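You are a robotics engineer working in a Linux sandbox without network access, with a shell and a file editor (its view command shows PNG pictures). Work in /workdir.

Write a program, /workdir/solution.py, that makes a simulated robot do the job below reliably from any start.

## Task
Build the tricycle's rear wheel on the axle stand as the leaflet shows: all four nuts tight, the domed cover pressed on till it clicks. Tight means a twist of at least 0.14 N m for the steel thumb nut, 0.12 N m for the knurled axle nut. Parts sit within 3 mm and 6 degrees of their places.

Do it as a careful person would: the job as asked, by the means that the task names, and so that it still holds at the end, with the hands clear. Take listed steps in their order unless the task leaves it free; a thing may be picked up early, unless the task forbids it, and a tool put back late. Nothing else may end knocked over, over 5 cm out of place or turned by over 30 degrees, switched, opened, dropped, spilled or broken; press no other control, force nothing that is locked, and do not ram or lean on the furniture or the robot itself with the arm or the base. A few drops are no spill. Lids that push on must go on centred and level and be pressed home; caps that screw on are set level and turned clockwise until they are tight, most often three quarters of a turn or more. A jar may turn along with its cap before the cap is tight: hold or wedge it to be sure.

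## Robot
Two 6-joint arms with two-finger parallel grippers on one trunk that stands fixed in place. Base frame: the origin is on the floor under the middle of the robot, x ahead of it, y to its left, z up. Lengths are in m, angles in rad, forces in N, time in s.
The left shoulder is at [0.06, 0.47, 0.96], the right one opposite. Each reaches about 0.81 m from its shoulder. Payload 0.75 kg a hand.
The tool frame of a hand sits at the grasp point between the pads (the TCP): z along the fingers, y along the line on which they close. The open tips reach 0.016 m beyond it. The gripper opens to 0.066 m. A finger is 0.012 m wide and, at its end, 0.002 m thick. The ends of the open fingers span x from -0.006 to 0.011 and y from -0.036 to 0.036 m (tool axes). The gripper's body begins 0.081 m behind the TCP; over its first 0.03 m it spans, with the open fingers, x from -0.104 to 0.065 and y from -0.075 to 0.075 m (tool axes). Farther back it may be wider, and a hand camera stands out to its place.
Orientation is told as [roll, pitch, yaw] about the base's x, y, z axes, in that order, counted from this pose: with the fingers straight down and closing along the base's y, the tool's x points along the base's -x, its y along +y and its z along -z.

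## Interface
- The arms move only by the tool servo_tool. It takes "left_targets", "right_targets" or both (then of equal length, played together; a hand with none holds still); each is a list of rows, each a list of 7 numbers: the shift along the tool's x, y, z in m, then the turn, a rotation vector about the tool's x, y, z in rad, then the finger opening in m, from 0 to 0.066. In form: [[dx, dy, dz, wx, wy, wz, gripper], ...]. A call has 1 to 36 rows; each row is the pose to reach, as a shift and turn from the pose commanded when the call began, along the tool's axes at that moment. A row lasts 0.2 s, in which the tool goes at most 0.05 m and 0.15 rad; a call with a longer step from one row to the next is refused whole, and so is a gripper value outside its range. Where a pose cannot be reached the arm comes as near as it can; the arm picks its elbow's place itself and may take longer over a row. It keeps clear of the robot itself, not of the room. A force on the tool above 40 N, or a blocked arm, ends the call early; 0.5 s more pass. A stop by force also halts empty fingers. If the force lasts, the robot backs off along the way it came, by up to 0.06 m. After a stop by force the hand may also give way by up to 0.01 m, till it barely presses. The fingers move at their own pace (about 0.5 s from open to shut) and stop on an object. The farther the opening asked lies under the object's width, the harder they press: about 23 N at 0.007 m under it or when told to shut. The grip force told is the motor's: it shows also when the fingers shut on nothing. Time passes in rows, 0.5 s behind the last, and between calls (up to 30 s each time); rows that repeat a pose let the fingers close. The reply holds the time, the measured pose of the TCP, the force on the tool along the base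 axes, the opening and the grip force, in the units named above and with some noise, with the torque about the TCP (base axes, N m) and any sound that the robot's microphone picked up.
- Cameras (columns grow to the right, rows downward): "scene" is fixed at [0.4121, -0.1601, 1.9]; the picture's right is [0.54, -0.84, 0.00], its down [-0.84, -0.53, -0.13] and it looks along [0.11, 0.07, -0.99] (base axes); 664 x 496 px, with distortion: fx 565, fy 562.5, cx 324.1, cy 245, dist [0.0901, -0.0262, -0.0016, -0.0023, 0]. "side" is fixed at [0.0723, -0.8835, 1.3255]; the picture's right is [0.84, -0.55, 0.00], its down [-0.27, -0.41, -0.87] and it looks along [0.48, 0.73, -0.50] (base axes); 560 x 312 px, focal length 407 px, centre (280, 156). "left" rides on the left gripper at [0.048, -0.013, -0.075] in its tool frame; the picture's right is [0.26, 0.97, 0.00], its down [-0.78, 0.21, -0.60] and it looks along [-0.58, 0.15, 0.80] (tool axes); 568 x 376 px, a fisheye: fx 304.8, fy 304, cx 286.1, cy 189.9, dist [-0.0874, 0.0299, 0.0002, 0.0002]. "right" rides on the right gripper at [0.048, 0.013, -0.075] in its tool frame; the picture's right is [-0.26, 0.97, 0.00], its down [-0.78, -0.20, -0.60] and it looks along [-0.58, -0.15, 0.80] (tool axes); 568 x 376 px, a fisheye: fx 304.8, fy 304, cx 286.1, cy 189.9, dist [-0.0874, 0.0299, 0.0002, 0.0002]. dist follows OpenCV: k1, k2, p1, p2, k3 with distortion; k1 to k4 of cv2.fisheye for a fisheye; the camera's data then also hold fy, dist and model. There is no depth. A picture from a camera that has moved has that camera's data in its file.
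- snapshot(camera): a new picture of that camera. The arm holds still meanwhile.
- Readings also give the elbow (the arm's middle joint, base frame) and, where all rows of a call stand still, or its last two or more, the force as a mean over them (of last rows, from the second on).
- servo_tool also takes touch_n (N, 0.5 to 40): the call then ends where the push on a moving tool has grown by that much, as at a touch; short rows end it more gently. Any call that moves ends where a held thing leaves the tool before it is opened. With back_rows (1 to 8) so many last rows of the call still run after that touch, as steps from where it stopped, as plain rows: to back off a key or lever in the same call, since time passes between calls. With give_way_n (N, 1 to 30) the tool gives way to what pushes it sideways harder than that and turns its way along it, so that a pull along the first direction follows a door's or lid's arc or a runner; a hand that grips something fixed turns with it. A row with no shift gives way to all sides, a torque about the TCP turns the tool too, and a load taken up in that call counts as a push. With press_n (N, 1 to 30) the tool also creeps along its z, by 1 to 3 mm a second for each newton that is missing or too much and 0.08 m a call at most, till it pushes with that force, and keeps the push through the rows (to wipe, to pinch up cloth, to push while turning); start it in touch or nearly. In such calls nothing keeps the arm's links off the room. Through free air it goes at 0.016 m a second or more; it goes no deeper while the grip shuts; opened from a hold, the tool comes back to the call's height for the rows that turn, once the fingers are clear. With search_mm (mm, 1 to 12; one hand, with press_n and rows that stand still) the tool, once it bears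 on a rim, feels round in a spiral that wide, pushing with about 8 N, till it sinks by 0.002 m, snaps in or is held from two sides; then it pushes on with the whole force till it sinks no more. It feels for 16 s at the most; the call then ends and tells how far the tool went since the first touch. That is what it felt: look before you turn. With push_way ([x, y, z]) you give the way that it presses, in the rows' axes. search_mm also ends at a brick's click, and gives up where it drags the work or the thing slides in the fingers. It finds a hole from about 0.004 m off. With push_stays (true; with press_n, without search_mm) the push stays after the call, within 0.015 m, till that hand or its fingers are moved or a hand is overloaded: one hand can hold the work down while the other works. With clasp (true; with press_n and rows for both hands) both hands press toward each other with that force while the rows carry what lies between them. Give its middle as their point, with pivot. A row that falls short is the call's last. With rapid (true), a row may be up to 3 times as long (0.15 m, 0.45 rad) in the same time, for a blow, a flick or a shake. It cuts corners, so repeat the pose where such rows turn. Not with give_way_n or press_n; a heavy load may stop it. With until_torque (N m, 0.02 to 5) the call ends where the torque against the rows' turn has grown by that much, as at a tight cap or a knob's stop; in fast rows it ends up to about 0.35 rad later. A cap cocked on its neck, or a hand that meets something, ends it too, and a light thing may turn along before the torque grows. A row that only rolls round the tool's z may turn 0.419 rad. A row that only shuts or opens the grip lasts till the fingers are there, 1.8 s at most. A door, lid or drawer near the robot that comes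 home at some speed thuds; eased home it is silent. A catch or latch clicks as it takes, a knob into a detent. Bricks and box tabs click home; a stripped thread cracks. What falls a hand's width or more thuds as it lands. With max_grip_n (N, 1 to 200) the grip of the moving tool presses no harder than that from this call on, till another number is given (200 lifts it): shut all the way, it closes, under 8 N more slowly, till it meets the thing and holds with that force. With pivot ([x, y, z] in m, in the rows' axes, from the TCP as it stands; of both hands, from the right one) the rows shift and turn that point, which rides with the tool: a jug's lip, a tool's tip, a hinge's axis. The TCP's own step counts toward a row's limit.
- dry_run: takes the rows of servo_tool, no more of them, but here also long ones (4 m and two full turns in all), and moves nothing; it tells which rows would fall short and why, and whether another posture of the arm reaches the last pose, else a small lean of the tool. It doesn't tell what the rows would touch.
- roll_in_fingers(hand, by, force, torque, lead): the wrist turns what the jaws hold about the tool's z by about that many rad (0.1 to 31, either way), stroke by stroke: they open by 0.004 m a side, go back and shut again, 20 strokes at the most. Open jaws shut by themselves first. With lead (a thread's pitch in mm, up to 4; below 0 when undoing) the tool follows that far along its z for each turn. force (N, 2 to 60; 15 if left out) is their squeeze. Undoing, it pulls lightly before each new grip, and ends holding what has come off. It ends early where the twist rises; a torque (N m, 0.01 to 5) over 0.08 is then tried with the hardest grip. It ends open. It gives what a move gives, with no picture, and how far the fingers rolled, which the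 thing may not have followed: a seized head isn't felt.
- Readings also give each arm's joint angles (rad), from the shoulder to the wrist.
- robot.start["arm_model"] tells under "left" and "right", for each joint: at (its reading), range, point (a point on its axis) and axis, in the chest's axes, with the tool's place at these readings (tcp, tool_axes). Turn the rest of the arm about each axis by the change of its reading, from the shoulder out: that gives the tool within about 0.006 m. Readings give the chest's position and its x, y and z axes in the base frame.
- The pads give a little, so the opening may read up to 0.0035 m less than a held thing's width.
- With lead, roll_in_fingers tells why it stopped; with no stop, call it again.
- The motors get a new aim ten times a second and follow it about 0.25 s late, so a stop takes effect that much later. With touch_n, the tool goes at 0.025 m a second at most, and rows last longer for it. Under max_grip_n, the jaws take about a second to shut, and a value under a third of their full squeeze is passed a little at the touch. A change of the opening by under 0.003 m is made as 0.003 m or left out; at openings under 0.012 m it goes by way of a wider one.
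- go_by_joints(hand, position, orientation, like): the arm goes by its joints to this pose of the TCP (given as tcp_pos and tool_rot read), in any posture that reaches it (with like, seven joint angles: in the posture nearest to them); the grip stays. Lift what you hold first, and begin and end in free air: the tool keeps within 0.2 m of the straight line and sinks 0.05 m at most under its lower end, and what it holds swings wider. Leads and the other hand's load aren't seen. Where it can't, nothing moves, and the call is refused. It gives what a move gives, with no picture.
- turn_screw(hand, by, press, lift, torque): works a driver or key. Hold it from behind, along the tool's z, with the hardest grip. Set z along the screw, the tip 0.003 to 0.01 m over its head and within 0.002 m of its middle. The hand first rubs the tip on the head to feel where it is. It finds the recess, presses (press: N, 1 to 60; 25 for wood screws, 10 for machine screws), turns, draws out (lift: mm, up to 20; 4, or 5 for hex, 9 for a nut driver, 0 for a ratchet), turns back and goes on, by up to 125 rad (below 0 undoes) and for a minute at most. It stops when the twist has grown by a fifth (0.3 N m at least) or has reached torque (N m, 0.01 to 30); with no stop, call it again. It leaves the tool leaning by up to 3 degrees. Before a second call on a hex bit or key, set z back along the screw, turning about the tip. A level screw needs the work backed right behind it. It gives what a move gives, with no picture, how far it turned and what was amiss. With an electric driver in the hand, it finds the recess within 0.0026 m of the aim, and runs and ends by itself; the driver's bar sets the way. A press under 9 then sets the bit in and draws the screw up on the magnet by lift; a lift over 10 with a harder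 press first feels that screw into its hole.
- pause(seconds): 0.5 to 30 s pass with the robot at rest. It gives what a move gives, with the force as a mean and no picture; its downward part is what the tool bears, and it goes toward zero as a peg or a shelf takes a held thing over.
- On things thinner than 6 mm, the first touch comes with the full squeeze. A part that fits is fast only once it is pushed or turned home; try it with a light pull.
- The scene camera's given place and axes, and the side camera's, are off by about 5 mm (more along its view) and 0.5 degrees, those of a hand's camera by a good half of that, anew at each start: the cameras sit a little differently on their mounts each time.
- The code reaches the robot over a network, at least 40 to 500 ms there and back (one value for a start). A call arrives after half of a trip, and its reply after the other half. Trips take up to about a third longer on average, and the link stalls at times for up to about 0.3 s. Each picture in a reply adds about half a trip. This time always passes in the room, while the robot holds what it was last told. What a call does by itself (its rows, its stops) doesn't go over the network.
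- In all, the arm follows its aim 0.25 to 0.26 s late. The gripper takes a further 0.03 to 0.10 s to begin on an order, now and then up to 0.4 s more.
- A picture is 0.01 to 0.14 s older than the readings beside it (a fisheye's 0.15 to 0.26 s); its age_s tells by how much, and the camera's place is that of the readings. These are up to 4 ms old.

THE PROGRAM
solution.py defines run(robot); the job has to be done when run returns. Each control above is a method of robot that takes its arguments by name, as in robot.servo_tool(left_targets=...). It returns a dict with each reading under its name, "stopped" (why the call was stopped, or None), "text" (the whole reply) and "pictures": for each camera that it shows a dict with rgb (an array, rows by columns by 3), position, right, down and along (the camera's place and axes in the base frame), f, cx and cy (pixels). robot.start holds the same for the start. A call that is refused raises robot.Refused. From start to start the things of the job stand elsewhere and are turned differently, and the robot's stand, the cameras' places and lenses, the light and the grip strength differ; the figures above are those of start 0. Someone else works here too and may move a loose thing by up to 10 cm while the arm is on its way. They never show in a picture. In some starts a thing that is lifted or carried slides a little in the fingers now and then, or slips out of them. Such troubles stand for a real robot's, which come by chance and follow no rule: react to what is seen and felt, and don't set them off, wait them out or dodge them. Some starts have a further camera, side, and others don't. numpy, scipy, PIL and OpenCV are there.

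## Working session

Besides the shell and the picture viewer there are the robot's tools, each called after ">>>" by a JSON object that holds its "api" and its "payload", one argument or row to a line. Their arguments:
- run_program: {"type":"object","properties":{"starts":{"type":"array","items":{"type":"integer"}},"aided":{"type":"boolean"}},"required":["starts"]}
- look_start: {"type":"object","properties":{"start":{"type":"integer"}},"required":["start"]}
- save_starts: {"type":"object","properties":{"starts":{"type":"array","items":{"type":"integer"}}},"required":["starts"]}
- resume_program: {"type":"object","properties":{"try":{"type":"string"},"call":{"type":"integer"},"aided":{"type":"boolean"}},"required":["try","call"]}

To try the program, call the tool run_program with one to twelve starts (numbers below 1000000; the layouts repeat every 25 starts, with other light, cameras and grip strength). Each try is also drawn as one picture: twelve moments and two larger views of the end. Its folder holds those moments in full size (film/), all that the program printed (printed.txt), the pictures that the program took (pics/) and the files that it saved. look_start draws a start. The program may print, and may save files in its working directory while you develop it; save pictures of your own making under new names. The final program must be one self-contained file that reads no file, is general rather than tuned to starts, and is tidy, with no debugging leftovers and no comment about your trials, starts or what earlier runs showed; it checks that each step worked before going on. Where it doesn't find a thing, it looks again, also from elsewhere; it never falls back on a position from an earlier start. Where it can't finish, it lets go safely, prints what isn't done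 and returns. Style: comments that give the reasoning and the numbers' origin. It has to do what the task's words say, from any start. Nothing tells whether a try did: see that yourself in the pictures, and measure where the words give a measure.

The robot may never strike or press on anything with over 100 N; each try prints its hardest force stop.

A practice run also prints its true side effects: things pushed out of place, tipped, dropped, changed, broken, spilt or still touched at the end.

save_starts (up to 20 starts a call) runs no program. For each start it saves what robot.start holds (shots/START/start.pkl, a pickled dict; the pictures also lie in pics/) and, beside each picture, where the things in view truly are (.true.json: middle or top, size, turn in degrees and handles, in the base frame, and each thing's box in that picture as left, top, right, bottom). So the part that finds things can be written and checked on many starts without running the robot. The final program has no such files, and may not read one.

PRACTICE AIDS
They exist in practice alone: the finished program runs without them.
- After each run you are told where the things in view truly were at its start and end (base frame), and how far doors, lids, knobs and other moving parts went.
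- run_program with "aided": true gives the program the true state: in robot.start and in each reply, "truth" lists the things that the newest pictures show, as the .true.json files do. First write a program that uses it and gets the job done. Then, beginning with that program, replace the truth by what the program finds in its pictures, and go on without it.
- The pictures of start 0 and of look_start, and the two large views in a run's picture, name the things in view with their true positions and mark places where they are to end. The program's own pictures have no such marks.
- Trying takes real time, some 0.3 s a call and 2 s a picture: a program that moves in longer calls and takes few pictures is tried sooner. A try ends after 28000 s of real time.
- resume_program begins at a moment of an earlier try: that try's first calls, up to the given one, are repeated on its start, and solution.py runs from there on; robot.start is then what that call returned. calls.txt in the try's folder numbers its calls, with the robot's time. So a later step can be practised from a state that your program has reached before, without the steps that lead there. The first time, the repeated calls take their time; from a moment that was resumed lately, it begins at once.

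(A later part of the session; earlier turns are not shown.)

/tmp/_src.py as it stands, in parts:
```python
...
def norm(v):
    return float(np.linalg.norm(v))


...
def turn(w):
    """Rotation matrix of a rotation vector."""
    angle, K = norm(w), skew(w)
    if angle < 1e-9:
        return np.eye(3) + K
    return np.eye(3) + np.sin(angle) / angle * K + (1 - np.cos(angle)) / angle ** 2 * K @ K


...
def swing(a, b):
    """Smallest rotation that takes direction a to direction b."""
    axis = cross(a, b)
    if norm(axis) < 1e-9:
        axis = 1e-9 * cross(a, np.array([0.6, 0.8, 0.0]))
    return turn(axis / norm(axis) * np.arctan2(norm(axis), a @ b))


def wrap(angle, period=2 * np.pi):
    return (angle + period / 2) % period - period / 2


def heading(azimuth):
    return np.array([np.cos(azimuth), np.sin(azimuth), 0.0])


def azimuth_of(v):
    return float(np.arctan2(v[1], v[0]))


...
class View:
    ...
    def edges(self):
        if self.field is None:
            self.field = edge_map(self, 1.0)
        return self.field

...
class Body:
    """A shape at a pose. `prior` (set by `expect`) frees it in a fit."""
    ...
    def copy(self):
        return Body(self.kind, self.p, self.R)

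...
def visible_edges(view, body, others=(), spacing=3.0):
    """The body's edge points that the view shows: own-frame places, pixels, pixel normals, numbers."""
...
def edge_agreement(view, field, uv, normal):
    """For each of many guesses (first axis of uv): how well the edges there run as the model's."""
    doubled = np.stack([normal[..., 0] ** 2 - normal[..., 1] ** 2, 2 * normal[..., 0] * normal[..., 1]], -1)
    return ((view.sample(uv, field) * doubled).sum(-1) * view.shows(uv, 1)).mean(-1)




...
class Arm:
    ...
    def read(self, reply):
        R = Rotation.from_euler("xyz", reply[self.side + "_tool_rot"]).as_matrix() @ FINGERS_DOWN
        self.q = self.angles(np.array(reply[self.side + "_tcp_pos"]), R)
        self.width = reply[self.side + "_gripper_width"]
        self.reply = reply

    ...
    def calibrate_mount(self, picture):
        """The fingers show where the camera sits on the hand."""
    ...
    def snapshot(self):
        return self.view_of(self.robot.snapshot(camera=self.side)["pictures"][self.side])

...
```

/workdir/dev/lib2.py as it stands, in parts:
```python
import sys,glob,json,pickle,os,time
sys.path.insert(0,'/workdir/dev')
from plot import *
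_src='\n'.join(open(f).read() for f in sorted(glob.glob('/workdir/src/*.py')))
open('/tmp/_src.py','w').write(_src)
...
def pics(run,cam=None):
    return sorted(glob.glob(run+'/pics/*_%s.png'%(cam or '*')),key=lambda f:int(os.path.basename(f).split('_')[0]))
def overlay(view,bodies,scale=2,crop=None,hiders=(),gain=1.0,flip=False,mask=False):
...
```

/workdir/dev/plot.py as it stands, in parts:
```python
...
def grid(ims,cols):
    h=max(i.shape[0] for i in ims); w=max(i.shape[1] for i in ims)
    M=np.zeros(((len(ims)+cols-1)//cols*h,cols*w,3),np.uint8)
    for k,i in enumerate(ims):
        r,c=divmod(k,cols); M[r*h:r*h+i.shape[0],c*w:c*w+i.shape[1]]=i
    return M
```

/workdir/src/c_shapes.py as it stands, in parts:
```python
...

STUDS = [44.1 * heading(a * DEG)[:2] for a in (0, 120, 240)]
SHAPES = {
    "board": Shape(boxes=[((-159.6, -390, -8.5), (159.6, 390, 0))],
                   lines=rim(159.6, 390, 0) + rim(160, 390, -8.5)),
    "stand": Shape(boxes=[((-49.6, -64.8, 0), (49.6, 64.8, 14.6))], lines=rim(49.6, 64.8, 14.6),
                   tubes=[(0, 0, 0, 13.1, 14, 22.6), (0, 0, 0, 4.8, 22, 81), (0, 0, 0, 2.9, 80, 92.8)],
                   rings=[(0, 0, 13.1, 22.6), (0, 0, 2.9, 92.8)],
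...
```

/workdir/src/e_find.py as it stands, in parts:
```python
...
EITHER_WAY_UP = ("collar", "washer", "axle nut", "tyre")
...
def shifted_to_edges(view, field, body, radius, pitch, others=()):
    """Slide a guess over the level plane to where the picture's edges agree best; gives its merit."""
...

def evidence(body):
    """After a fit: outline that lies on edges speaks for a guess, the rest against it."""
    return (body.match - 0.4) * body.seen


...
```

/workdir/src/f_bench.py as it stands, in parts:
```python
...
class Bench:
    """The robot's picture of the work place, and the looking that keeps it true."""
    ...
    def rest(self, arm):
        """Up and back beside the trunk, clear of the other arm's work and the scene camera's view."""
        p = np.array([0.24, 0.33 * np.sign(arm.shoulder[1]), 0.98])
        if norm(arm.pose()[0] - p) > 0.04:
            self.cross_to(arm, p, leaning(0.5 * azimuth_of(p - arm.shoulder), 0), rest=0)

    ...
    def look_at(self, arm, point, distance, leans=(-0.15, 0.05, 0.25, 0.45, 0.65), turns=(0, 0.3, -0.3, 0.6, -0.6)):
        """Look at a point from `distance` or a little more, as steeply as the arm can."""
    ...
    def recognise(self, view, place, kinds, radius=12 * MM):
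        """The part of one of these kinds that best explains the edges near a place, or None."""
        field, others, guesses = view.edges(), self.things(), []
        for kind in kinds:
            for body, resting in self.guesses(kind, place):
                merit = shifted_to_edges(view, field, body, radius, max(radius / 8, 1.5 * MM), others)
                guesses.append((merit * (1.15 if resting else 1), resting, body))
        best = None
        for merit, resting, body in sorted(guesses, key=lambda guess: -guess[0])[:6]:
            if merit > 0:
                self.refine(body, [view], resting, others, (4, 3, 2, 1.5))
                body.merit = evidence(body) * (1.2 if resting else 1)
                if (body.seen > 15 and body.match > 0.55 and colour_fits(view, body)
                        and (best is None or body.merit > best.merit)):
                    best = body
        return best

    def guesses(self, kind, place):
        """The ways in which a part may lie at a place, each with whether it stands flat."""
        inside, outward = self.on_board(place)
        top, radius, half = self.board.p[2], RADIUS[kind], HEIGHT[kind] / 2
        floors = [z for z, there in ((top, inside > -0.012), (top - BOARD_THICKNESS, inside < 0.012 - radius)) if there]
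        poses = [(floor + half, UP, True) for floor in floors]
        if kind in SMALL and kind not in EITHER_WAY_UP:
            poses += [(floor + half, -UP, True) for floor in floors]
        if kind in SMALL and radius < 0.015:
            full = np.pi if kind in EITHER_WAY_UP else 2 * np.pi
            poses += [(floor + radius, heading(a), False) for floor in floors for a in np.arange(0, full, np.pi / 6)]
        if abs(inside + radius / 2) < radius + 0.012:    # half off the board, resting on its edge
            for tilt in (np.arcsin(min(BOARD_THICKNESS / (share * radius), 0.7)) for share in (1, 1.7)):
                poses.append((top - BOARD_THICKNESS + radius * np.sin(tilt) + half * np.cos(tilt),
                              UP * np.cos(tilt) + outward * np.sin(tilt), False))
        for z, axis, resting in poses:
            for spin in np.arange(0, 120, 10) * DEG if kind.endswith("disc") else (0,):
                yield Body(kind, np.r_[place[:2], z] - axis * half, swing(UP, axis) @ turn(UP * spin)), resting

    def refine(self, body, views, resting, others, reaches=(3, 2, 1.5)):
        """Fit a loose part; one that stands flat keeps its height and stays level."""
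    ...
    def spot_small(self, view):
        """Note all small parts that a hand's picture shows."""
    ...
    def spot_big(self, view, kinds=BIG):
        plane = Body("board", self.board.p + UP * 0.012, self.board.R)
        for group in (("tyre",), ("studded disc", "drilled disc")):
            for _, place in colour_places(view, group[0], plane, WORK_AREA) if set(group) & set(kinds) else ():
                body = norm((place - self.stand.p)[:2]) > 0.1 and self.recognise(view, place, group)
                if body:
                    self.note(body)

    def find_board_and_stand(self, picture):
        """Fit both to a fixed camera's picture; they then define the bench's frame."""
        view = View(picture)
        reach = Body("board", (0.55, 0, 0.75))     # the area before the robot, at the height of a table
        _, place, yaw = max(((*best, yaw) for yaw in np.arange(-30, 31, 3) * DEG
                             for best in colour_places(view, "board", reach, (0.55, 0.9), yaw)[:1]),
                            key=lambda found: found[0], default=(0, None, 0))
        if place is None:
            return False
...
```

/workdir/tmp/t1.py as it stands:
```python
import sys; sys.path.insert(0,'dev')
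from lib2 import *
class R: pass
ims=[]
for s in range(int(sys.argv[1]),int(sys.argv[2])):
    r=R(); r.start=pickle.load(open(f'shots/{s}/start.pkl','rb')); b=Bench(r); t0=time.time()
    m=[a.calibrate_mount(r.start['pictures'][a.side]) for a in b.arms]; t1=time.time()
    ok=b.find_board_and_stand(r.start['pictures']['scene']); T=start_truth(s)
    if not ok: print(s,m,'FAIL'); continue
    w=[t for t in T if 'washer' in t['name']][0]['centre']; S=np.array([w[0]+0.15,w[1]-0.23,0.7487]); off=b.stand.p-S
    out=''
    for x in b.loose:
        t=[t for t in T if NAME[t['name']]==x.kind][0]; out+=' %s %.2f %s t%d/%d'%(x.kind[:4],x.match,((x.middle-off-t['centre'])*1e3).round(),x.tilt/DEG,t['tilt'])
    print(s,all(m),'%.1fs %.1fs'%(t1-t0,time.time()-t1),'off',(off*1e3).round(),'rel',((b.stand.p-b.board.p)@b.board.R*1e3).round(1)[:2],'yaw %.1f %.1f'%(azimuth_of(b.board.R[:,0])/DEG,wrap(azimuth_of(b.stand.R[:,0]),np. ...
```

View /workdir/tmp/p.png

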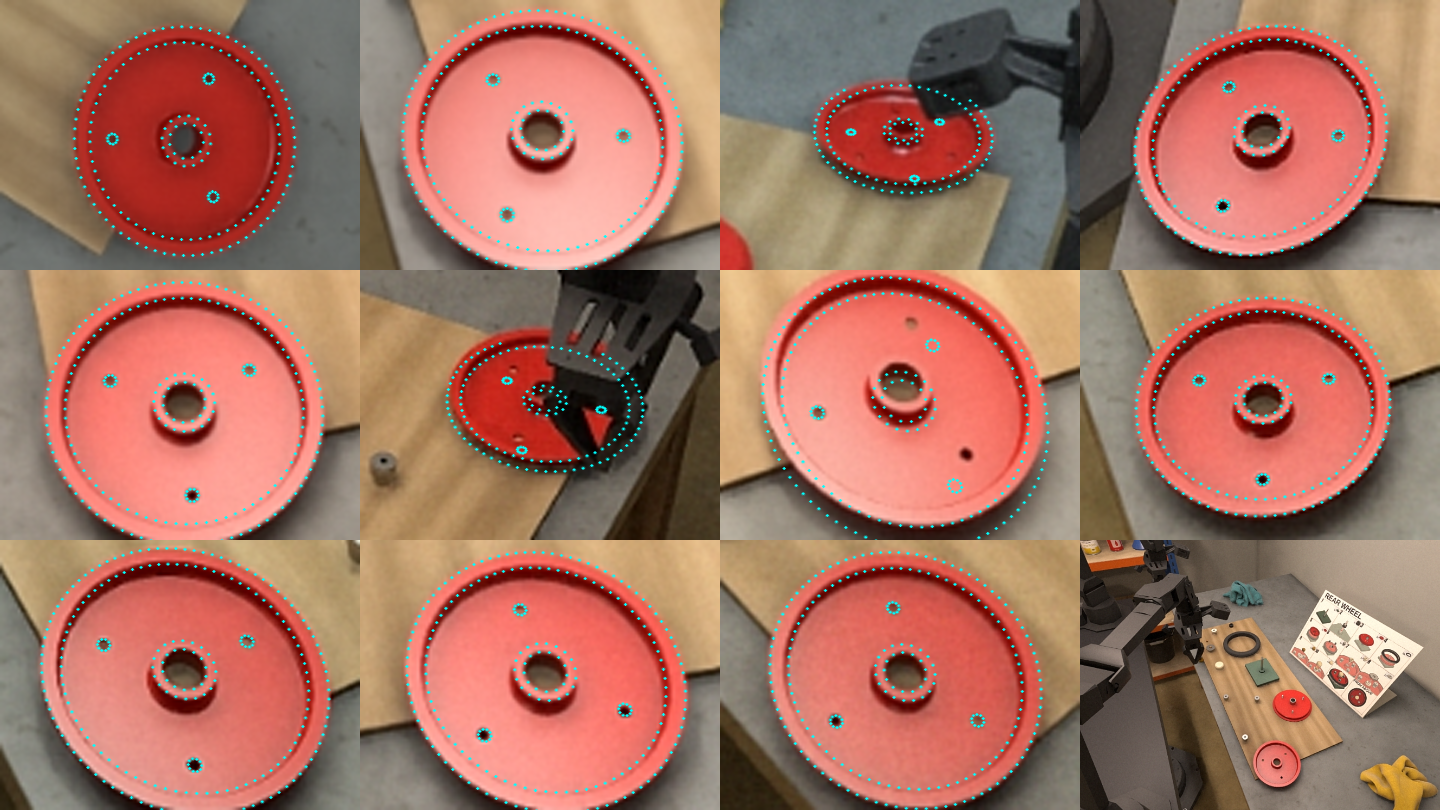

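```bash
cd /workdir; python3 - <<'E'
import re
p='src/f_bench.py'; s=open(p).read()
old=s[s.index("        for kind in kinds:\n            for body, resting in self.guesses"):s.index("        best = None\n")]
new='''        for kind in kinds:
            for body, resting in self.guesses(kind, place):
                merit = shifted_to_edges(view, field, body, radius, max(radius / 8, 1.5 * MM), others)
                guesses.append((merit * (1.15 if resting else 1), resting, body))
'''
s=s.replace(old,new)
s=s.replace('''                self.refine(body, [view], resting, others, (4, 3, 2, 1.5))
''','''                self.refine(body, [view], resting, others, (4, 3, 2, 1.5))
                if body.kind.endswith("disc"):
                    spun_to_edges(view, body, others)
                    self.refine(body, [view], resting, others, (2, 1.5))
''')
s=s.replace('''            for spin in np.arange(0, 120, 10) * DEG if kind.endswith("disc") else (0,):
                yield Body(kind, np.r_[place[:2], z] - axis * half, swing(UP, axis) @ turn(UP * spin)), resting
''','''            yield Body(kind, np.r_[place[:2], z] - axis * half, swing(UP, axis)), resting
''')
s=s.replace('''        if abs(inside + radius / 2) < radius + 0.012:    # half off the board, resting on its edge''','''        if -radius - 0.012 < inside < 0.014:    # over half off the board, resting on its edge''')
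s=s.replace('''    def find_board_and_stand(self, picture):''','''    def survey(self, shift=(0, 0)):
        """Look over the whole board with both hands, from the stand outwards."""
        for arm, stations in ((self.left, (0.17, 0.36)), (self.right, (0.06, -0.14, -0.34))):
            for y in stations:
                view = self.look_at(arm, self.board.p + self.board.R @ (shift[0] - 0.06, shift[1] + y, 0), 0.27)
                if view and view.placed:
                    self.spot_big(view)
                    self.spot_small(view)
            self.rest(arm)

    def find_board_and_stand(self, picture):''')
open(p,'w').write(s)
p='src/e_find.py'; s=open(p).read()
s=s.replace('''def evidence(body):''','''def spun_to_edges(view, disc, others):
    """Turn a disc about its axis until its three studs or holes lie on the picture's edges."""
    start, scores = disc.R, []
    spins = np.arange(0, 120, 1.5) * DEG
    for spin in spins:
        disc.R = start @ turn(UP * spin)
        local, uv, normal, _ = visible_edges(view, disc, others, 1.5)
        near = np.abs(np.hypot(local[:, 0], local[:, 1]) - STUD_CIRCLE) < 5 * MM
        scores.append(edge_agreement(view, view.edges(), uv[near], normal[near]) * near.sum() if near.any() else 0)
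    disc.R = start @ turn(UP * spins[np.argmax(scores)])


def evidence(body):''')
open(p,'w').write(s)
p='src/c_shapes.py'; s=open(p).read()
s=s.replace('''STUDS = [44.1 * heading(a * DEG)[:2] for a in (0, 120, 240)]''','''STUD_CIRCLE = 44.1 * MM
STUDS = [STUD_CIRCLE / MM * heading(a * DEG)[:2] for a in (0, 120, 240)]''')
open(p,'w').write(s)
E
cat > dev/harness.py <<'E'


# ===================================================================== dev harness
import pickle, os, time, sys, traceback
np.set_printoptions(precision=1, suppress=True, linewidth=200)
NAME={'black axle collar':'collar','studded wheel disc':'studded disc','solid tyre':'tyre','drilled wheel disc':'drilled disc','nylon wheel bush':'bush','thick axle washer':'washer','steel thumb nut':'thumb nut','knurled axle nut':'axle nut','domed axle cover':'cover','axle stand':'stand','wheel board':'board'}


class Log:
    def __init__(s, robot):
        s.r, s.start, s.Refused, s.n, s.log, s.truth, s.t = robot, robot.start, robot.Refused, 0, [], {}, 0
        s.pic = 0
        s.take(robot.start)

    def take(s, rep):
        s.t = rep.get('t', s.t)
        s.last_truth = rep.get('truth') or []
        for t in s.last_truth:
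            if t['name'] not in s.truth: s.truth[t['name']] = t

    def __getattr__(s, n):
        if n.startswith('__'): raise AttributeError(n)
        def f(**kw):
            rep = getattr(s.r, n)(**kw)
            s.n += 1
            s.take(rep)
            s.log.append(dict(n=s.n, call=n, kw=kw, rep={k: v for k, v in rep.items() if k != 'pictures'}))
            if rep.get('stopped'): print('   [%d] stopped: %s' % (s.n, rep['stopped']))
            if 'sound' in rep.get('text', '').lower() or 'heard' in rep.get('text','').lower(): print('   [%d] %s' % (s.n, [l for l in rep['text'].split('\n') if 'sound' in l.lower() or 'heard' in l.lower()]))
            return rep
        return f


class Pk(pickle.Pickler):
    def persistent_id(s, o):
        if isinstance(o, Log): return ('robot',)
        if isinstance(o, Shape): return ('shape', [k for k, v in SHAPES.items() if v is o][0])
        if isinstance(o, type) and o.__name__ in ('Bench', 'Arm', 'Body', 'View', 'Job') : return ('class', o.__name__)
        return None


class Upk(pickle.Unpickler):
    def persistent_load(s, i):
        return s.robot if i[0] == 'robot' else SHAPES[i[1]] if i[0] == 'shape' else globals()[i[1]]


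def save(b, tag):
    with open('state_%s.pkl' % tag, 'wb') as f: Pk(f).dump((b, b.robot.n, b.robot.truth))
    print('== state %s at call %d, t=%.0f, cpu=%.0f' % (tag, b.robot.n, b.robot.t, time.process_time()))


def load(robot, path):
    u = Upk(open(path, 'rb')); u.robot = robot
    b, n, truth = u.load()
    if robot is not None: robot.n, robot.truth = n, truth
    return b


def true_of(b, p):
    w = b.robot.truth['thick axle washer']['centre']
    S = np.array([w[0] + 0.15, w[1] - 0.23, 0.7487])
    yaw = wrap(azimuth_of(b.board.R[:, 0]), np.pi)
    return S + turn(-UP * yaw) @ (p - b.stand.p)


def compare(b, things):
    for t in things:
        k = NAME.get(t['name'])
        if k in (None, 'stand', 'board'): continue
        c = [x for x in b.loose + b.built if x.kind == k]
        x = min(c, key=lambda x: norm(true_of(b, x.middle) - t['centre']), default=None)
        if x is None or norm(true_of(b, x.middle) - t['centre']) > 0.03: print('   MISSING', k, t['centre'], t.get('tilt'))
        else:
            e = (true_of(b, x.middle) - t['centre']) * 1e3
            tl = x.tilt / DEG
            if k in EITHER_WAY_UP: tl = min(tl, 180 - tl)
            if norm(e[:2]) > 2 or abs(e[2]) > 2.5 or abs(tl - (t.get('tilt') or 0)) > 4: print('   %s err %s tilt %.0f/%s m %.2f' % (k, e, tl, t.get('tilt'), x.match))
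    if len(b.loose + b.built) != 11: print('   count', len(b.loose + b.built), [x.kind for x in b.loose])


def show(view, bodies, name, scale=2, crop=None, hiders=(), gain=1.0):
    im = np.clip(view.rgb[..., ::-1] * gain, 0, 255).astype(np.uint8)
    x0, y0, x1, y1 = [int(c) for c in crop] if crop is not None else (0, 0, view.width, view.height)
    x0 = max(x0, 0); y0 = max(y0, 0)
    im = cv2.resize(im[y0:y1, x0:x1], None, fx=scale, fy=scale, interpolation=cv2.INTER_CUBIC)
    for i, b in enumerate(bodies):
        l, uv, n, num = visible_edges(view, b, list(bodies) + list(hiders))
        for u in uv:
            c = ((u - (x0, y0) + 0.5) * scale - 0.5)
            cv2.circle(im, (int(c[0] * 16), int(c[1] * 16)), 12 if scale >= 2 else 8, [(255, 255, 0), (255, 0, 255), (0, 255, 0), (0, 255, 255)][i % 4], -1, cv2.LINE_AA, 4)
    if name: cv2.imwrite(name + '.jpg', im, [cv2.IMWRITE_JPEG_QUALITY, 92])
    return im


_look = Bench.look
def look(self, arm, *a, **k):
    view = _look(self, arm, *a, **k)
    view.call = self.robot.n
    with open('view_%03d.pkl' % view.call, 'wb') as f:
        v = copy.copy(view); v.rgb = v.rgb.astype(np.uint8); v.smooth = v.field = None
        Pk(f).dump((v, self))
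    return view
Bench.look = look


def run(robot):
    robot = Log(robot)
    try:
        go(robot)
    except Exception:
        traceback.print_exc(file=sys.stdout)
    finally:
        pickle.dump(robot.log, open('log.pkl', 'wb'))
        print('end: calls %d t=%.0f cpu=%.0f' % (robot.n, robot.t, time.process_time()))

E
cat > build.sh <<'E'
#!/bin/bash
# build.sh [experiment file]: with an experiment, the dev harness is appended
cd /workdir
if [ -n "$1" ]; then cat src/*.py dev/harness.py "$1" > solution.py; else cat src/*.py > solution.py; fi
python3 -c "import ast;ast.parse(open('solution.py').read())" && wc -l solution.py
E
chmod +x build.sh; mkdir -p exp
cat > exp/e1.py <<'E'
def go(robot):
    b = Bench(robot)
    T = robot.start['truth']
    print([a.calibrate_mount(robot.start['pictures'][a.side]) for a in b.arms])
    for a in b.arms: b.rest(a)
    pic = robot.snapshot(camera='scene')['pictures']['scene']
    T = robot.last_truth
    ok = b.find_board_and_stand(pic)
    if not ok: print('no board'); return
    print([x.kind for x in b.loose])
    save(b, 'scene')
    b.survey()
    compare(b, T)
    for a in b.arms: print(a.side, a.errors[:6] / DEG, a.errors[6:9] * 1e3, a.errors[9:12] / DEG)
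    save(b, 'survey')
E
./build.sh exp/e1.py; python3 tmp/t1.py 0 8 | cut -c1-230
```

```text
1172 solution.py
0 True 0.3s 1.2s off [-8.  6.  8.] rel [41.5  1.8] yaw 0.4 0.3 m 0.77 0.78  tyre 0.94 [-4. -1. -1.] t0/0 stud 0.67 [ 0. -2. -0.] t0/0 dril 0.71 [ 1. -3.  1.] t6/8
1 True 0.2s 0.8s off [-8.  8.  7.] rel [40.3  0.3] yaw 0.5 0.5 m 0.73 0.83  tyre 0.94 [-2.  0. -1.] t0/0 stud 0.79 [ 1.  0. -0.] t0/0
2 True 0.3s 1.2s off [ -1.  -5. -13.] rel [40.5 -0.6] yaw -0.1 -0.2 m 0.77 0.80  tyre 0.92 [ 0.  1. -0.] t0/0 stud 0.83 [-1.  0. -0.] t0/0
3 True 0.2s 1.0s off [-3.  1. -4.] rel [40.1  0.1] yaw 0.1 -0.2 m 0.75 0.79  tyre 0.96 [-0. -0. -1.] t0/0 stud 0.77 [ 1.  1. -0.] t0/0 dril 0.77 [ 0.  0. -0.] t0/0
4 [True, True] FAIL
5 True 0.2s 1.2s off [ 9. -2.  0.] rel [40.5  0.4] yaw -0.4 -0.1 m 0.75 0.85  tyre 0.95 [ 1. -0. -1.] t0/0 stud 0.81 [-2. -1. -0.] t0/0 dril 0.74 [-3.  1. -0.] t0/0
6 True 0.3s 1.5s off [-2.  0.  3.] rel [40.3 -0.2] yaw -0.2 -0.3 m 0.79 0.86  tyre 0.97 [ 1.  0. -1.] t0/0 stud 0.86 [-1.  0. -0.] t0/0
7 [True, True] FAIL
```

>>> {"api": "run_program", "payload": {
  "starts": [0,1,2,4,7,10,13,22],
  "aided": true
}}

```text
start 0: the program ran to its end; ended at 39 s after 15 calls; force stops 0; side effects: none; picture: runs/007_start0/film.png
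truly, at the start (base frame, m): black axle collar middle [0.509, 0.331, 0.746], turned 153.0 degrees; studded wheel disc middle [0.706, -0.311, 0.765], turned 179.0 degrees; solid tyre middle [0.671, 0.221, 0.76], turned -178.0 degrees; drilled wheel disc middle [0.532, -0.495, 0.756], turned -87.0 degrees; nylon wheel bush middle [0.531, 0.243, 0.758], turned -22.0 degrees; thick axle washer middle [0.49, 0.13, 0.759], turned -90.0 degrees; steel thumb nut middle [0.476, -0.13, 0.759], turned -173.0 degrees; steel thumb nut middle [0.473, -0.091, 0.759], turned -1.0 degrees; steel thumb nut middle [0.536, -0.304, 0.759], turned 66.0 degrees; knurled axle nut middle [0.479, 0.049, 0.755], turned 79.0 degrees; domed axle cover middle [0.452, -0.031, 0.759], turned 21.0 degrees
truly, at the end (base frame, m): black axle collar middle [0.509, 0.331, 0.746], turned 153.0 degrees; studded wheel disc middle [0.706, -0.311, 0.765], turned 179.0 degrees; solid tyre middle [0.671, 0.221, 0.76], turned -178.0 degrees; drilled wheel disc middle [0.532, -0.495, 0.756], turned -87.0 degrees; nylon wheel bush middle [0.531, 0.243, 0.758], turned -22.0 degrees; thick axle washer middle [0.49, 0.13, 0.759], turned -90.0 degrees; steel thumb nut middle [0.476, -0.13, 0.759], turned -173.0 degrees; steel thumb nut middle [0.473, -0.091, 0.759], turned -1.0 degrees; steel thumb nut middle [0.536, -0.304, 0.759], turned 66.0 degrees; knurled axle nut middle [0.479, 0.049, 0.755], turned 79.0 degrees; domed axle cover middle [0.452, -0.031, 0.759], turned 21.0 degrees
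[True, True]
['tyre', 'studded disc', 'drilled disc']
== state scene at call 3, t=5, cpu=2
   MISSING collar [0.509, 0.331, 0.746] 0
   studded disc err [-1.1  3.3 -0.4] tilt 0/0 m 0.86
   drilled disc err [-0.8  2.8  0.9] tilt 8/8 m 0.69
   bush err [ -0.5 -27.6  -0.3] tilt 0/0 m 0.86
   MISSING washer [0.49, 0.13, 0.759] 0
   thumb nut err [-0.5  5.7 -0.3] tilt 0/0 m 0.84
   thumb nut err [-0.3  2.9 -0.3] tilt 0/0 m 0.84
   axle nut err [-0.8  2.8 -0.3] tilt 0/0 m 0.88
   MISSING cover [0.452, -0.031, 0.759] 0
   count 14 ['tyre', 'thumb nut', 'bush', 'collar', 'cover', 'thumb nut', 'axle nut', 'thumb nut', 'thumb nut', 'thumb nut', 'drilled disc', 'studded disc', 'thumb nut', 'thumb nut']
left [-0.3 -0.  -0.1 -4.   3.1  1.8] [ 11.8 -11.4  12. ] [-0.2  0.2 -0.1]
right [ 0.5 -0.9 -0.4  1.5  1.8  2.1] [ 2.8 -0.2 -1.8] [0.8 0.  0.2]
== state survey at call 15, t=39, cpu=14
end: calls 15 t=39 cpu=14

start 1: the program ran to its end; ended at 45 s after 15 calls; force stops 0; side effects: none; picture: runs/007_start1/film.png
truly, at the start (base frame, m): black axle collar middle [0.449, 0.217, 0.755], turned -109.0 degrees; studded wheel disc middle [0.626, -0.295, 0.765], turned -90.0 degrees; solid tyre middle [0.626, 0.098, 0.76], turned -132.0 degrees; drilled wheel disc middle [0.433, -0.424, 0.757], turned 17.0 degrees; nylon wheel bush middle [0.579, 0.248, 0.758], turned -70.0 degrees; thick axle washer middle [0.44, 0.13, 0.759], turned -90.0 degrees; steel thumb nut middle [0.438, 0.017, 0.759], turned -92.0 degrees; steel thumb nut middle [0.432, -0.042, 0.759], turned -114.0 degrees; steel thumb nut middle [0.394, -0.301, 0.759], turned -151.0 degrees; knurled axle nut middle [0.38, 0.007, 0.751], turned -94.0 degrees; domed axle cover middle [0.461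, -0.131, 0.759], turned 117.0 degrees; wheel board middle [0.55, -0.1, 0.752], turned -90.0 degrees; axle stand middle [0.59, -0.1, 0.795], turned -90.0 degrees
truly, at the end (base frame, m): black axle collar middle [0.449, 0.217, 0.755], turned -109.0 degrees; studded wheel disc middle [0.626, -0.295, 0.765], turned -90.0 degrees; solid tyre middle [0.626, 0.098, 0.76], turned -132.0 degrees; drilled wheel disc middle [0.433, -0.424, 0.757], turned 17.0 degrees; nylon wheel bush middle [0.579, 0.248, 0.758], turned -70.0 degrees; thick axle washer middle [0.44, 0.13, 0.759], turned -90.0 degrees; steel thumb nut middle [0.438, 0.017, 0.759], turned -92.0 degrees; steel thumb nut middle [0.432, -0.042, 0.759], turned -114.0 degrees; steel thumb nut middle [0.394, -0.301, 0.759], turned -151.0 degrees; knurled axle nut middle [0.38, 0.007, 0.751], turned -94.0 degrees; domed axle cover middle [0.461, -0.131, 0.759], turned 117.0 degrees; wheel board middle [0.55, -0.1, 0.752], turned -90.0 degrees
[True, True]
['tyre', 'studded disc']
== state scene at call 3, t=5, cpu=2
   collar err [ 0.9 -2.  -0.3] tilt 0/0 m 0.79
   tyre err [ 1.8 -5.3  0.1] tilt 1/0 m 0.82
   MISSING bush [0.579, 0.248, 0.758] 0
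   MISSING washer [0.44, 0.13, 0.759] 0
   MISSING axle nut [0.38, 0.007, 0.751] 90
   count 10 ['tyre', 'collar', 'thumb nut', 'thumb nut', 'bush', 'cover', 'drilled disc', 'studded disc', 'thumb nut', 'thumb nut']
left [-0.3 -0.4 -0.1  0.7  1.2 -1.6] [-7.  -3.3  6.6] [-0.  -0.2 -0.1]
right [ 0.  -0.1  0.1  1.1 -3.4 -0.2] [-17.2   2.8   8.6] [-0.2  0.1  0.1]
== state survey at call 15, t=44, cpu=14
end: calls 15 t=44 cpu=14

start 2: the program ran to its end; ended at 49 s after 15 calls; force stops 0; side effects: none; picture: runs/007_start2/film.png
truly, at the start (base frame, m): black axle collar middle [0.453, 0.256, 0.755], turned 110.0 degrees; studded wheel disc middle [0.676, -0.295, 0.765], turned -90.0 degrees; solid tyre middle [0.685, 0.209, 0.76], turned 27.0 degrees; drilled wheel disc middle [0.537, -0.505, 0.755], turned -157.0 degrees; nylon wheel bush middle [0.497, 0.247, 0.758], turned 139.0 degrees; thick axle washer middle [0.49, 0.13, 0.759], turned -90.0 degrees; steel thumb nut middle [0.509, -0.096, 0.759], turned -17.0 degrees; steel thumb nut middle [0.456, -0.053, 0.759], turned -71.0 degrees; steel thumb nut middle [0.542, -0.289, 0.759], turned 33.0 degrees; knurled axle nut middle [0.434, 0.033, 0.751], turned 21.0 degrees; domed axle cover middle [0.49, 0.005, 0.759], turned -90.0 degrees; wheel board middle [0.6, -0.1, 0.752], turned -90.0 degrees; axle stand middle [0.64, -0.1, 0.795], turned -90.0 degrees
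truly, at the end (base frame, m): black axle collar middle [0.453, 0.256, 0.755], turned 110.0 degrees; studded wheel disc middle [0.676, -0.295, 0.765], turned -90.0 degrees; solid tyre middle [0.685, 0.209, 0.76], turned 27.0 degrees; drilled wheel disc middle [0.537, -0.505, 0.755], turned -157.0 degrees; nylon wheel bush middle [0.497, 0.247, 0.758], turned 139.0 degrees; thick axle washer middle [0.49, 0.13, 0.759], turned -90.0 degrees; steel thumb nut middle [0.509, -0.096, 0.759], turned -17.0 degrees; steel thumb nut middle [0.456, -0.053, 0.759], turned -71.0 degrees; steel thumb nut middle [0.542, -0.289, 0.759], turned 33.0 degrees; knurled axle nut middle [0.434, 0.033, 0.751], turned 21.0 degrees; domed axle cover middle [0.49, 0.005, 0.759], turned -90.0 degrees
[True, True]
['tyre', 'studded disc']
== state scene at call 3, t=5, cpu=2
   MISSING washer [0.49, 0.13, 0.759] 0
   MISSING cover [0.49, 0.005, 0.759] 0
   count 12 ['bush', 'axle nut', 'cover', 'collar', 'tyre', 'thumb nut', 'thumb nut', 'washer', 'thumb nut', 'studded disc', 'thumb nut', 'drilled disc']
left [-0.   0.5  0.2  0.2  0.6  4.7] [ 3.5 -2.7 -0.6] [-0.1  0.8  0. ]
right [-0.4 -0.1  1.   3.2  0.3 -2.2] [ 5.7 -7.8 -5.2] [ 0.4  0.4 -0.4]
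== state survey at call 15, t=49, cpu=20
end: calls 15 t=49 cpu=20

start 4: the program ran to its end; ended at 5 s after 3 calls; force stops 0; side effects: none; picture: runs/007_start4/film.png
truly, at the start (base frame, m): black axle collar middle [0.43, 0.123, 0.755], turned -93.0 degrees; studded wheel disc middle [0.555, -0.47, 0.765], turned -163.0 degrees; solid tyre middle [0.505, -0.025, 0.76], turned -90.0 degrees; drilled wheel disc middle [0.318, -0.626, 0.757], turned -8.0 degrees; nylon wheel bush middle [0.483, 0.107, 0.758], turned -98.0 degrees; thick axle washer middle [0.34, -0.02, 0.759], turned -90.0 degrees; steel thumb nut middle [0.309, -0.294, 0.759], turned 69.0 degrees; steel thumb nut middle [0.421, -0.387, 0.759], turned -39.0 degrees; steel thumb nut middle [0.424, -0.451, 0.759], turned 61.0 degrees; knurled axle nut middle [0.282, -0.107, 0.751], turned -70.0 degrees; domed axle cover middle [0.627, -0.273, 0.755], turned -25.0 degrees; wheel board middle [0.45, -0.25, 0.752], turned -90.0 degrees; axle stand middle [0.49, -0.25, 0.795], turned -90.0 degrees
truly, at the end (base frame, m): black axle collar middle [0.43, 0.123, 0.755], turned -93.0 degrees; studded wheel disc middle [0.555, -0.47, 0.765], turned -163.0 degrees; solid tyre middle [0.505, -0.025, 0.76], turned -90.0 degrees; drilled wheel disc middle [0.318, -0.626, 0.757], turned -8.0 degrees; nylon wheel bush middle [0.483, 0.107, 0.758], turned -98.0 degrees; thick axle washer middle [0.34, -0.02, 0.759], turned -90.0 degrees; steel thumb nut middle [0.309, -0.294, 0.759], turned 69.0 degrees; steel thumb nut middle [0.421, -0.387, 0.759], turned -39.0 degrees; steel thumb nut middle [0.424, -0.451, 0.759], turned 61.0 degrees; knurled axle nut middle [0.282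, -0.107, 0.751], turned -70.0 degrees; domed axle cover middle [0.627, -0.273, 0.755], turned -25.0 degrees; wheel board middle [0.45, -0.25, 0.752], turned -90.0 degrees; axle stand middle [0.49, -0.25, 0.795], turned -90.0 degrees
[True, True]
no board
end: calls 3 t=5 cpu=1

start 7: the program ran to its end; ended at 6 s after 3 calls; force stops 0; side effects: none; picture: runs/007_start7/film.png
truly, at the start (base frame, m): black axle collar middle [0.585, 0.306, 0.755], turned -32.0 degrees; studded wheel disc middle [0.626, -0.245, 0.765], turned -90.0 degrees; solid tyre middle [0.58, 0.149, 0.76], turned 175.0 degrees; drilled wheel disc middle [0.47, -0.423, 0.757], turned 172.0 degrees; nylon wheel bush middle [0.491, 0.288, 0.758], turned -34.0 degrees; thick axle washer middle [0.44, 0.18, 0.759], turned -90.0 degrees; steel thumb nut middle [0.409, -0.12, 0.759], turned -129.0 degrees; steel thumb nut middle [0.513, -0.174, 0.759], turned 139.0 degrees; steel thumb nut middle [0.411, -0.307, 0.759], turned -130.0 degrees; knurled axle nut middle [0.379, 0.13, 0.75], turned 86.0 degrees; domed axle cover middle [0.44, 0.055, 0.759], turned -90.0 degrees; wheel board middle [0.55, -0.05, 0.752], turned -90.0 degrees; axle stand middle [0.59, -0.05, 0.795], turned -90.0 degrees
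truly, at the end (base frame, m): black axle collar middle [0.585, 0.306, 0.755], turned -32.0 degrees; studded wheel disc middle [0.626, -0.245, 0.765], turned -90.0 degrees; solid tyre middle [0.58, 0.149, 0.76], turned 175.0 degrees; drilled wheel disc middle [0.47, -0.423, 0.757], turned 172.0 degrees; nylon wheel bush middle [0.491, 0.288, 0.758], turned -34.0 degrees; thick axle washer middle [0.44, 0.18, 0.759], turned -90.0 degrees; steel thumb nut middle [0.409, -0.12, 0.759], turned -129.0 degrees; steel thumb nut middle [0.513, -0.174, 0.759], turned 139.0 degrees; steel thumb nut middle [0.411, -0.307, 0.759], turned -130.0 degrees; knurled axle nut middle [0.379, 0.13, 0.75], turned 86.0 degrees; domed axle cover middle [0.44, 0.055, 0.759], turned -90.0 degrees
[True, True]
no board
end: calls 3 t=5 cpu=1

start 10: the program ran to its end; ended at 42 s after 15 calls; force stops 0; side effects: none; picture: runs/007_start10/film.png
truly, at the start (base frame, m): black axle collar middle [0.493, 0.293, 0.746], turned 21.0 degrees; studded wheel disc middle [0.626, -0.345, 0.765], turned -90.0 degrees; solid tyre middle [0.608, 0.164, 0.76], turned 179.0 degrees; drilled wheel disc middle [0.444, -0.455, 0.757], turned 20.0 degrees; nylon wheel bush middle [0.375, 0.139, 0.752], turned 84.0 degrees; thick axle washer middle [0.44, 0.08, 0.759], turned -90.0 degrees; steel thumb nut middle [0.51, -0.288, 0.759], turned -43.0 degrees; steel thumb nut middle [0.417, -0.273, 0.759], turned 0.0 degrees; steel thumb nut middle [0.44, -0.339, 0.759], turned -90.0 degrees; knurled axle nut middle [0.496, 0.033, 0.755], turned 113.0 degrees; domed axle cover middle [0.4, -0.114, 0.759], turned 23.0 degrees; wheel board middle [0.55, -0.15, 0.752], turned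 -90.0 degrees; axle stand middle [0.59, -0.15, 0.795], turned -90.0 degrees
truly, at the end (base frame, m): black axle collar middle [0.493, 0.293, 0.746], turned 21.0 degrees; studded wheel disc middle [0.626, -0.345, 0.765], turned -90.0 degrees; solid tyre middle [0.608, 0.164, 0.76], turned 179.0 degrees; drilled wheel disc middle [0.444, -0.455, 0.757], turned 20.0 degrees; nylon wheel bush middle [0.375, 0.139, 0.752], turned 84.0 degrees; thick axle washer middle [0.44, 0.08, 0.759], turned -90.0 degrees; steel thumb nut middle [0.51, -0.288, 0.759], turned -43.0 degrees; steel thumb nut middle [0.417, -0.273, 0.759], turned 0.0 degrees; steel thumb nut middle [0.44, -0.339, 0.759], turned -90.0 degrees; knurled axle nut middle [0.496, 0.033, 0.755], turned 113.0 degrees; domed axle cover middle [0.4, -0.114, 0.759], turned 23.0 degrees; wheel board middle [0.55, -0.15, 0.752], turned -90.0 degrees
[True, True]
['tyre', 'studded disc', 'drilled disc']
== state scene at call 3, t=5, cpu=2
   collar err [-0.6  3.   0.2] tilt 0/0 m 0.94
   MISSING bush [0.375, 0.139, 0.752] 90
   MISSING washer [0.44, 0.08, 0.759] 0
   MISSING cover [0.4, -0.114, 0.759] 0
   count 12 ['tyre', 'axle nut', 'collar', 'bush', 'cover', 'thumb nut', 'thumb nut', 'thumb nut', 'studded disc', 'drilled disc', 'thumb nut', 'thumb nut']
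left [-0.3 -0.3 -0.1  1.3 -2.6  0.6] [-9.2  5.5 -4.5] [-0.  -0.2 -0.1]
right [ 0.2 -0.   0.3  1.6  0.2 -0.4] [ 7.4  2.5 -3. ] [ 0.1 -0.2  0. ]
== state survey at call 15, t=42, cpu=16
end: calls 15 t=42 cpu=16

start 13: the program ran to its end; ended at 46 s after 15 calls; force stops 0; side effects: none; picture: runs/007_start13/film.png
truly, at the start (base frame, m): black axle collar middle [0.593, 0.268, 0.746], turned -115.0 degrees; studded wheel disc middle [0.626, -0.345, 0.765], turned -90.0 degrees; solid tyre middle [0.601, 0.107, 0.76], turned 22.0 degrees; drilled wheel disc middle [0.533, -0.531, 0.757], turned -20.0 degrees; nylon wheel bush middle [0.393, 0.091, 0.758], turned -81.0 degrees; thick axle washer middle [0.44, 0.08, 0.759], turned -90.0 degrees; steel thumb nut middle [0.485, -0.27, 0.759], turned -124.0 degrees; steel thumb nut middle [0.414, -0.184, 0.759], turned 25.0 degrees; steel thumb nut middle [0.355, -0.357, 0.75], turned -45.0 degrees; knurled axle nut middle [0.38, 0.033, 0.75], turned -68.0 degrees; domed axle cover middle [0.439, -0.053, 0.759], turned -87.0 degrees; wheel board middle [0.55, -0.15, 0.752], turned -90.0 degrees; axle stand middle [0.59, -0.15, 0.795], turned -90.0 degrees
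truly, at the end (base frame, m): black axle collar middle [0.593, 0.268, 0.746], turned -115.0 degrees; studded wheel disc middle [0.626, -0.345, 0.765], turned -90.0 degrees; solid tyre middle [0.601, 0.107, 0.76], turned 22.0 degrees; drilled wheel disc middle [0.533, -0.531, 0.757], turned -20.0 degrees; nylon wheel bush middle [0.393, 0.091, 0.758], turned -81.0 degrees; thick axle washer middle [0.44, 0.08, 0.759], turned -90.0 degrees; steel thumb nut middle [0.485, -0.27, 0.759], turned -124.0 degrees; steel thumb nut middle [0.414, -0.184, 0.759], turned 25.0 degrees; steel thumb nut middle [0.355, -0.357, 0.75], turned -45.0 degrees; knurled axle nut middle [0.38, 0.033, 0.75], turned -68.0 degrees; domed axle cover middle [0.439, -0.053, 0.759], turned -87.0 degrees; wheel board middle [0.55, -0.15, 0.752], turned -90.0 degrees
[True, True]
['tyre', 'studded disc', 'drilled disc']
== state scene at call 3, t=5, cpu=2
   MISSING washer [0.44, 0.08, 0.759] 0
   MISSING thumb nut [0.355, -0.357, 0.75] 180
   MISSING axle nut [0.38, 0.033, 0.75] 29
   MISSING cover [0.439, -0.053, 0.759] 0
   count 9 ['collar', 'cover', 'thumb nut', 'tyre', 'bush', 'thumb nut', 'studded disc', 'thumb nut', 'drilled disc']
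left [ 1.3 -0.4 -0.1 -5.8  0.2 -2. ] [ 5.1 10.4  3.3] [-0.4  0.2  0.6]
right [-0.8  0.2  0.1  4.5 -1.6 -0.4] [0.9 0.2 6.3] [ 0.3 -0.2 -0.4]
== state survey at call 15, t=46, cpu=19
end: calls 15 t=46 cpu=19

start 22: the program ran to its end; ended at 53 s after 15 calls; force stops 0; side effects: none; picture: runs/007_start22/film.png
truly, at the start (base frame, m): black axle collar middle [0.515, 0.142, 0.755], turned 56.0 degrees; studded wheel disc middle [0.723, -0.332, 0.765], turned -84.0 degrees; solid tyre middle [0.709, 0.201, 0.76], turned 114.0 degrees; drilled wheel disc middle [0.616, -0.539, 0.757], turned 99.0 degrees; nylon wheel bush middle [0.5, 0.298, 0.749], turned 146.0 degrees; thick axle washer middle [0.54, 0.08, 0.759], turned -90.0 degrees; steel thumb nut middle [0.598, -0.308, 0.759], turned 145.0 degrees; steel thumb nut middle [0.563, -0.102, 0.759], turned 52.0 degrees; steel thumb nut middle [0.618, -0.355, 0.759], turned -106.0 degrees; knurled axle nut middle [0.493, -0.063, 0.755], turned 172.0 degrees; domed axle cover middle [0.516, -0.19, 0.759], turned 60.0 degrees; wheel board middle [0.65, -0.15, 0.752], turned -90.0 degrees; axle stand middle [0.69, -0.15, 0.795], turned -90.0 degrees
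truly, at the end (base frame, m): black axle collar middle [0.515, 0.142, 0.755], turned 56.0 degrees; studded wheel disc middle [0.723, -0.332, 0.765], turned -84.0 degrees; solid tyre middle [0.709, 0.201, 0.76], turned 114.0 degrees; drilled wheel disc middle [0.616, -0.539, 0.757], turned 99.0 degrees; nylon wheel bush middle [0.5, 0.298, 0.749], turned 146.0 degrees; thick axle washer middle [0.54, 0.08, 0.759], turned -90.0 degrees; steel thumb nut middle [0.598, -0.308, 0.759], turned 145.0 degrees; steel thumb nut middle [0.563, -0.102, 0.759], turned 52.0 degrees; steel thumb nut middle [0.618, -0.355, 0.759], turned -106.0 degrees; knurled axle nut middle [0.493, -0.063, 0.755], turned 172.0 degrees; domed axle cover middle [0.516, -0.19, 0.759], turned 60.0 degrees
[True, True]
['tyre', 'drilled disc', 'studded disc']
== state scene at call 3, t=6, cpu=2
   MISSING washer [0.54, 0.08, 0.759] 0
   count 15 ['collar', 'axle nut', 'tyre', 'bush', 'thumb nut', 'thumb nut', 'thumb nut', 'thumb nut', 'thumb nut', 'thumb nut', 'thumb nut', 'studded disc', 'thumb nut', 'cover', 'drilled disc']
left [ 0.7  0.  -0.3 -1.9  0.3  0.3] [-4.3 -4.3 -3.2] [0.1 0.2 0.3]
right [ 0.1  0.3 -0.4  0.7 -1.2  2. ] [-4.2 -7.8  1.2] [0.  0.4 0.1]
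== state survey at call 15, t=53, cpu=23
end: calls 15 t=53 cpu=23
```

```bash
cd /workdir; cat > dev/lib3.py <<'E'
import sys,glob,json,pickle,os,time
sys.path.insert(0,'/workdir/dev')
from plot import *
_src='\n'.join(open(f).read() for f in sorted(glob.glob('/workdir/src/*.py'))+['/workdir/dev/harness.py'])
open('/tmp/_src3.py','w').write(_src)
exec(compile(_src,'/tmp/_src3.py','exec'),globals())
Bench.look=_look
def load_view(f):
    u=Upk(open(f,'rb')); u.robot=None; v,b=u.load()
    v.rgb=v.rgb.astype(np.float32); v.smooth=cv2.GaussianBlur(v.rgb,(0,0),0.6); return v,b
def views_of(run): return sorted(glob.glob(run+'/view_*.pkl'))
def load_pic(f):
    d=json.load(open(f[:-4]+'.json')); d['rgb']=cv2.imread(f)[...,::-1].copy(); return d
def pics(run,cam=None):
    return sorted(glob.glob(run+'/pics/*_%s.png'%(cam or '*')),key=lambda f:int(os.path.basename(f).split('_')[0]))
def start_truth(s):
    d={}
    for f in glob.glob(f'/workdir/shots/{s%25}/pics/*.true.json'):
        for t in json.load(open(f))['things']: d[(t['name'],tuple(t['centre']))]=t
    return list(d.values())
def label(im,text):
    cv2.putText(im,text,(3,14),0,0.5,(0,0,0),3); cv2.putText(im,text,(3,14),0,0.5,(0,255,255),1); return im
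E
cat > tmp/v1.py <<'E'
import sys; sys.path.insert(0,'dev')
from lib3 import *
ims=[]
for run in sys.argv[1:]:
    fs=views_of(run)
    bb=load(None,run+'/state_survey.pkl')
    for f in fs:
        v,b=load_view(f)
        ims.append(label(show(v,[b.board,b.stand]+bb.loose,None,1),'%s m%.2f n%d %s'%(f[-7:-4],v.match,v.seen,v.placed)))
cv2.imwrite('tmp/p.png',grid(ims,3))
E
python3 tmp/v1.py runs/007_start0 runs/007_start1
```

```text
(no output)
```

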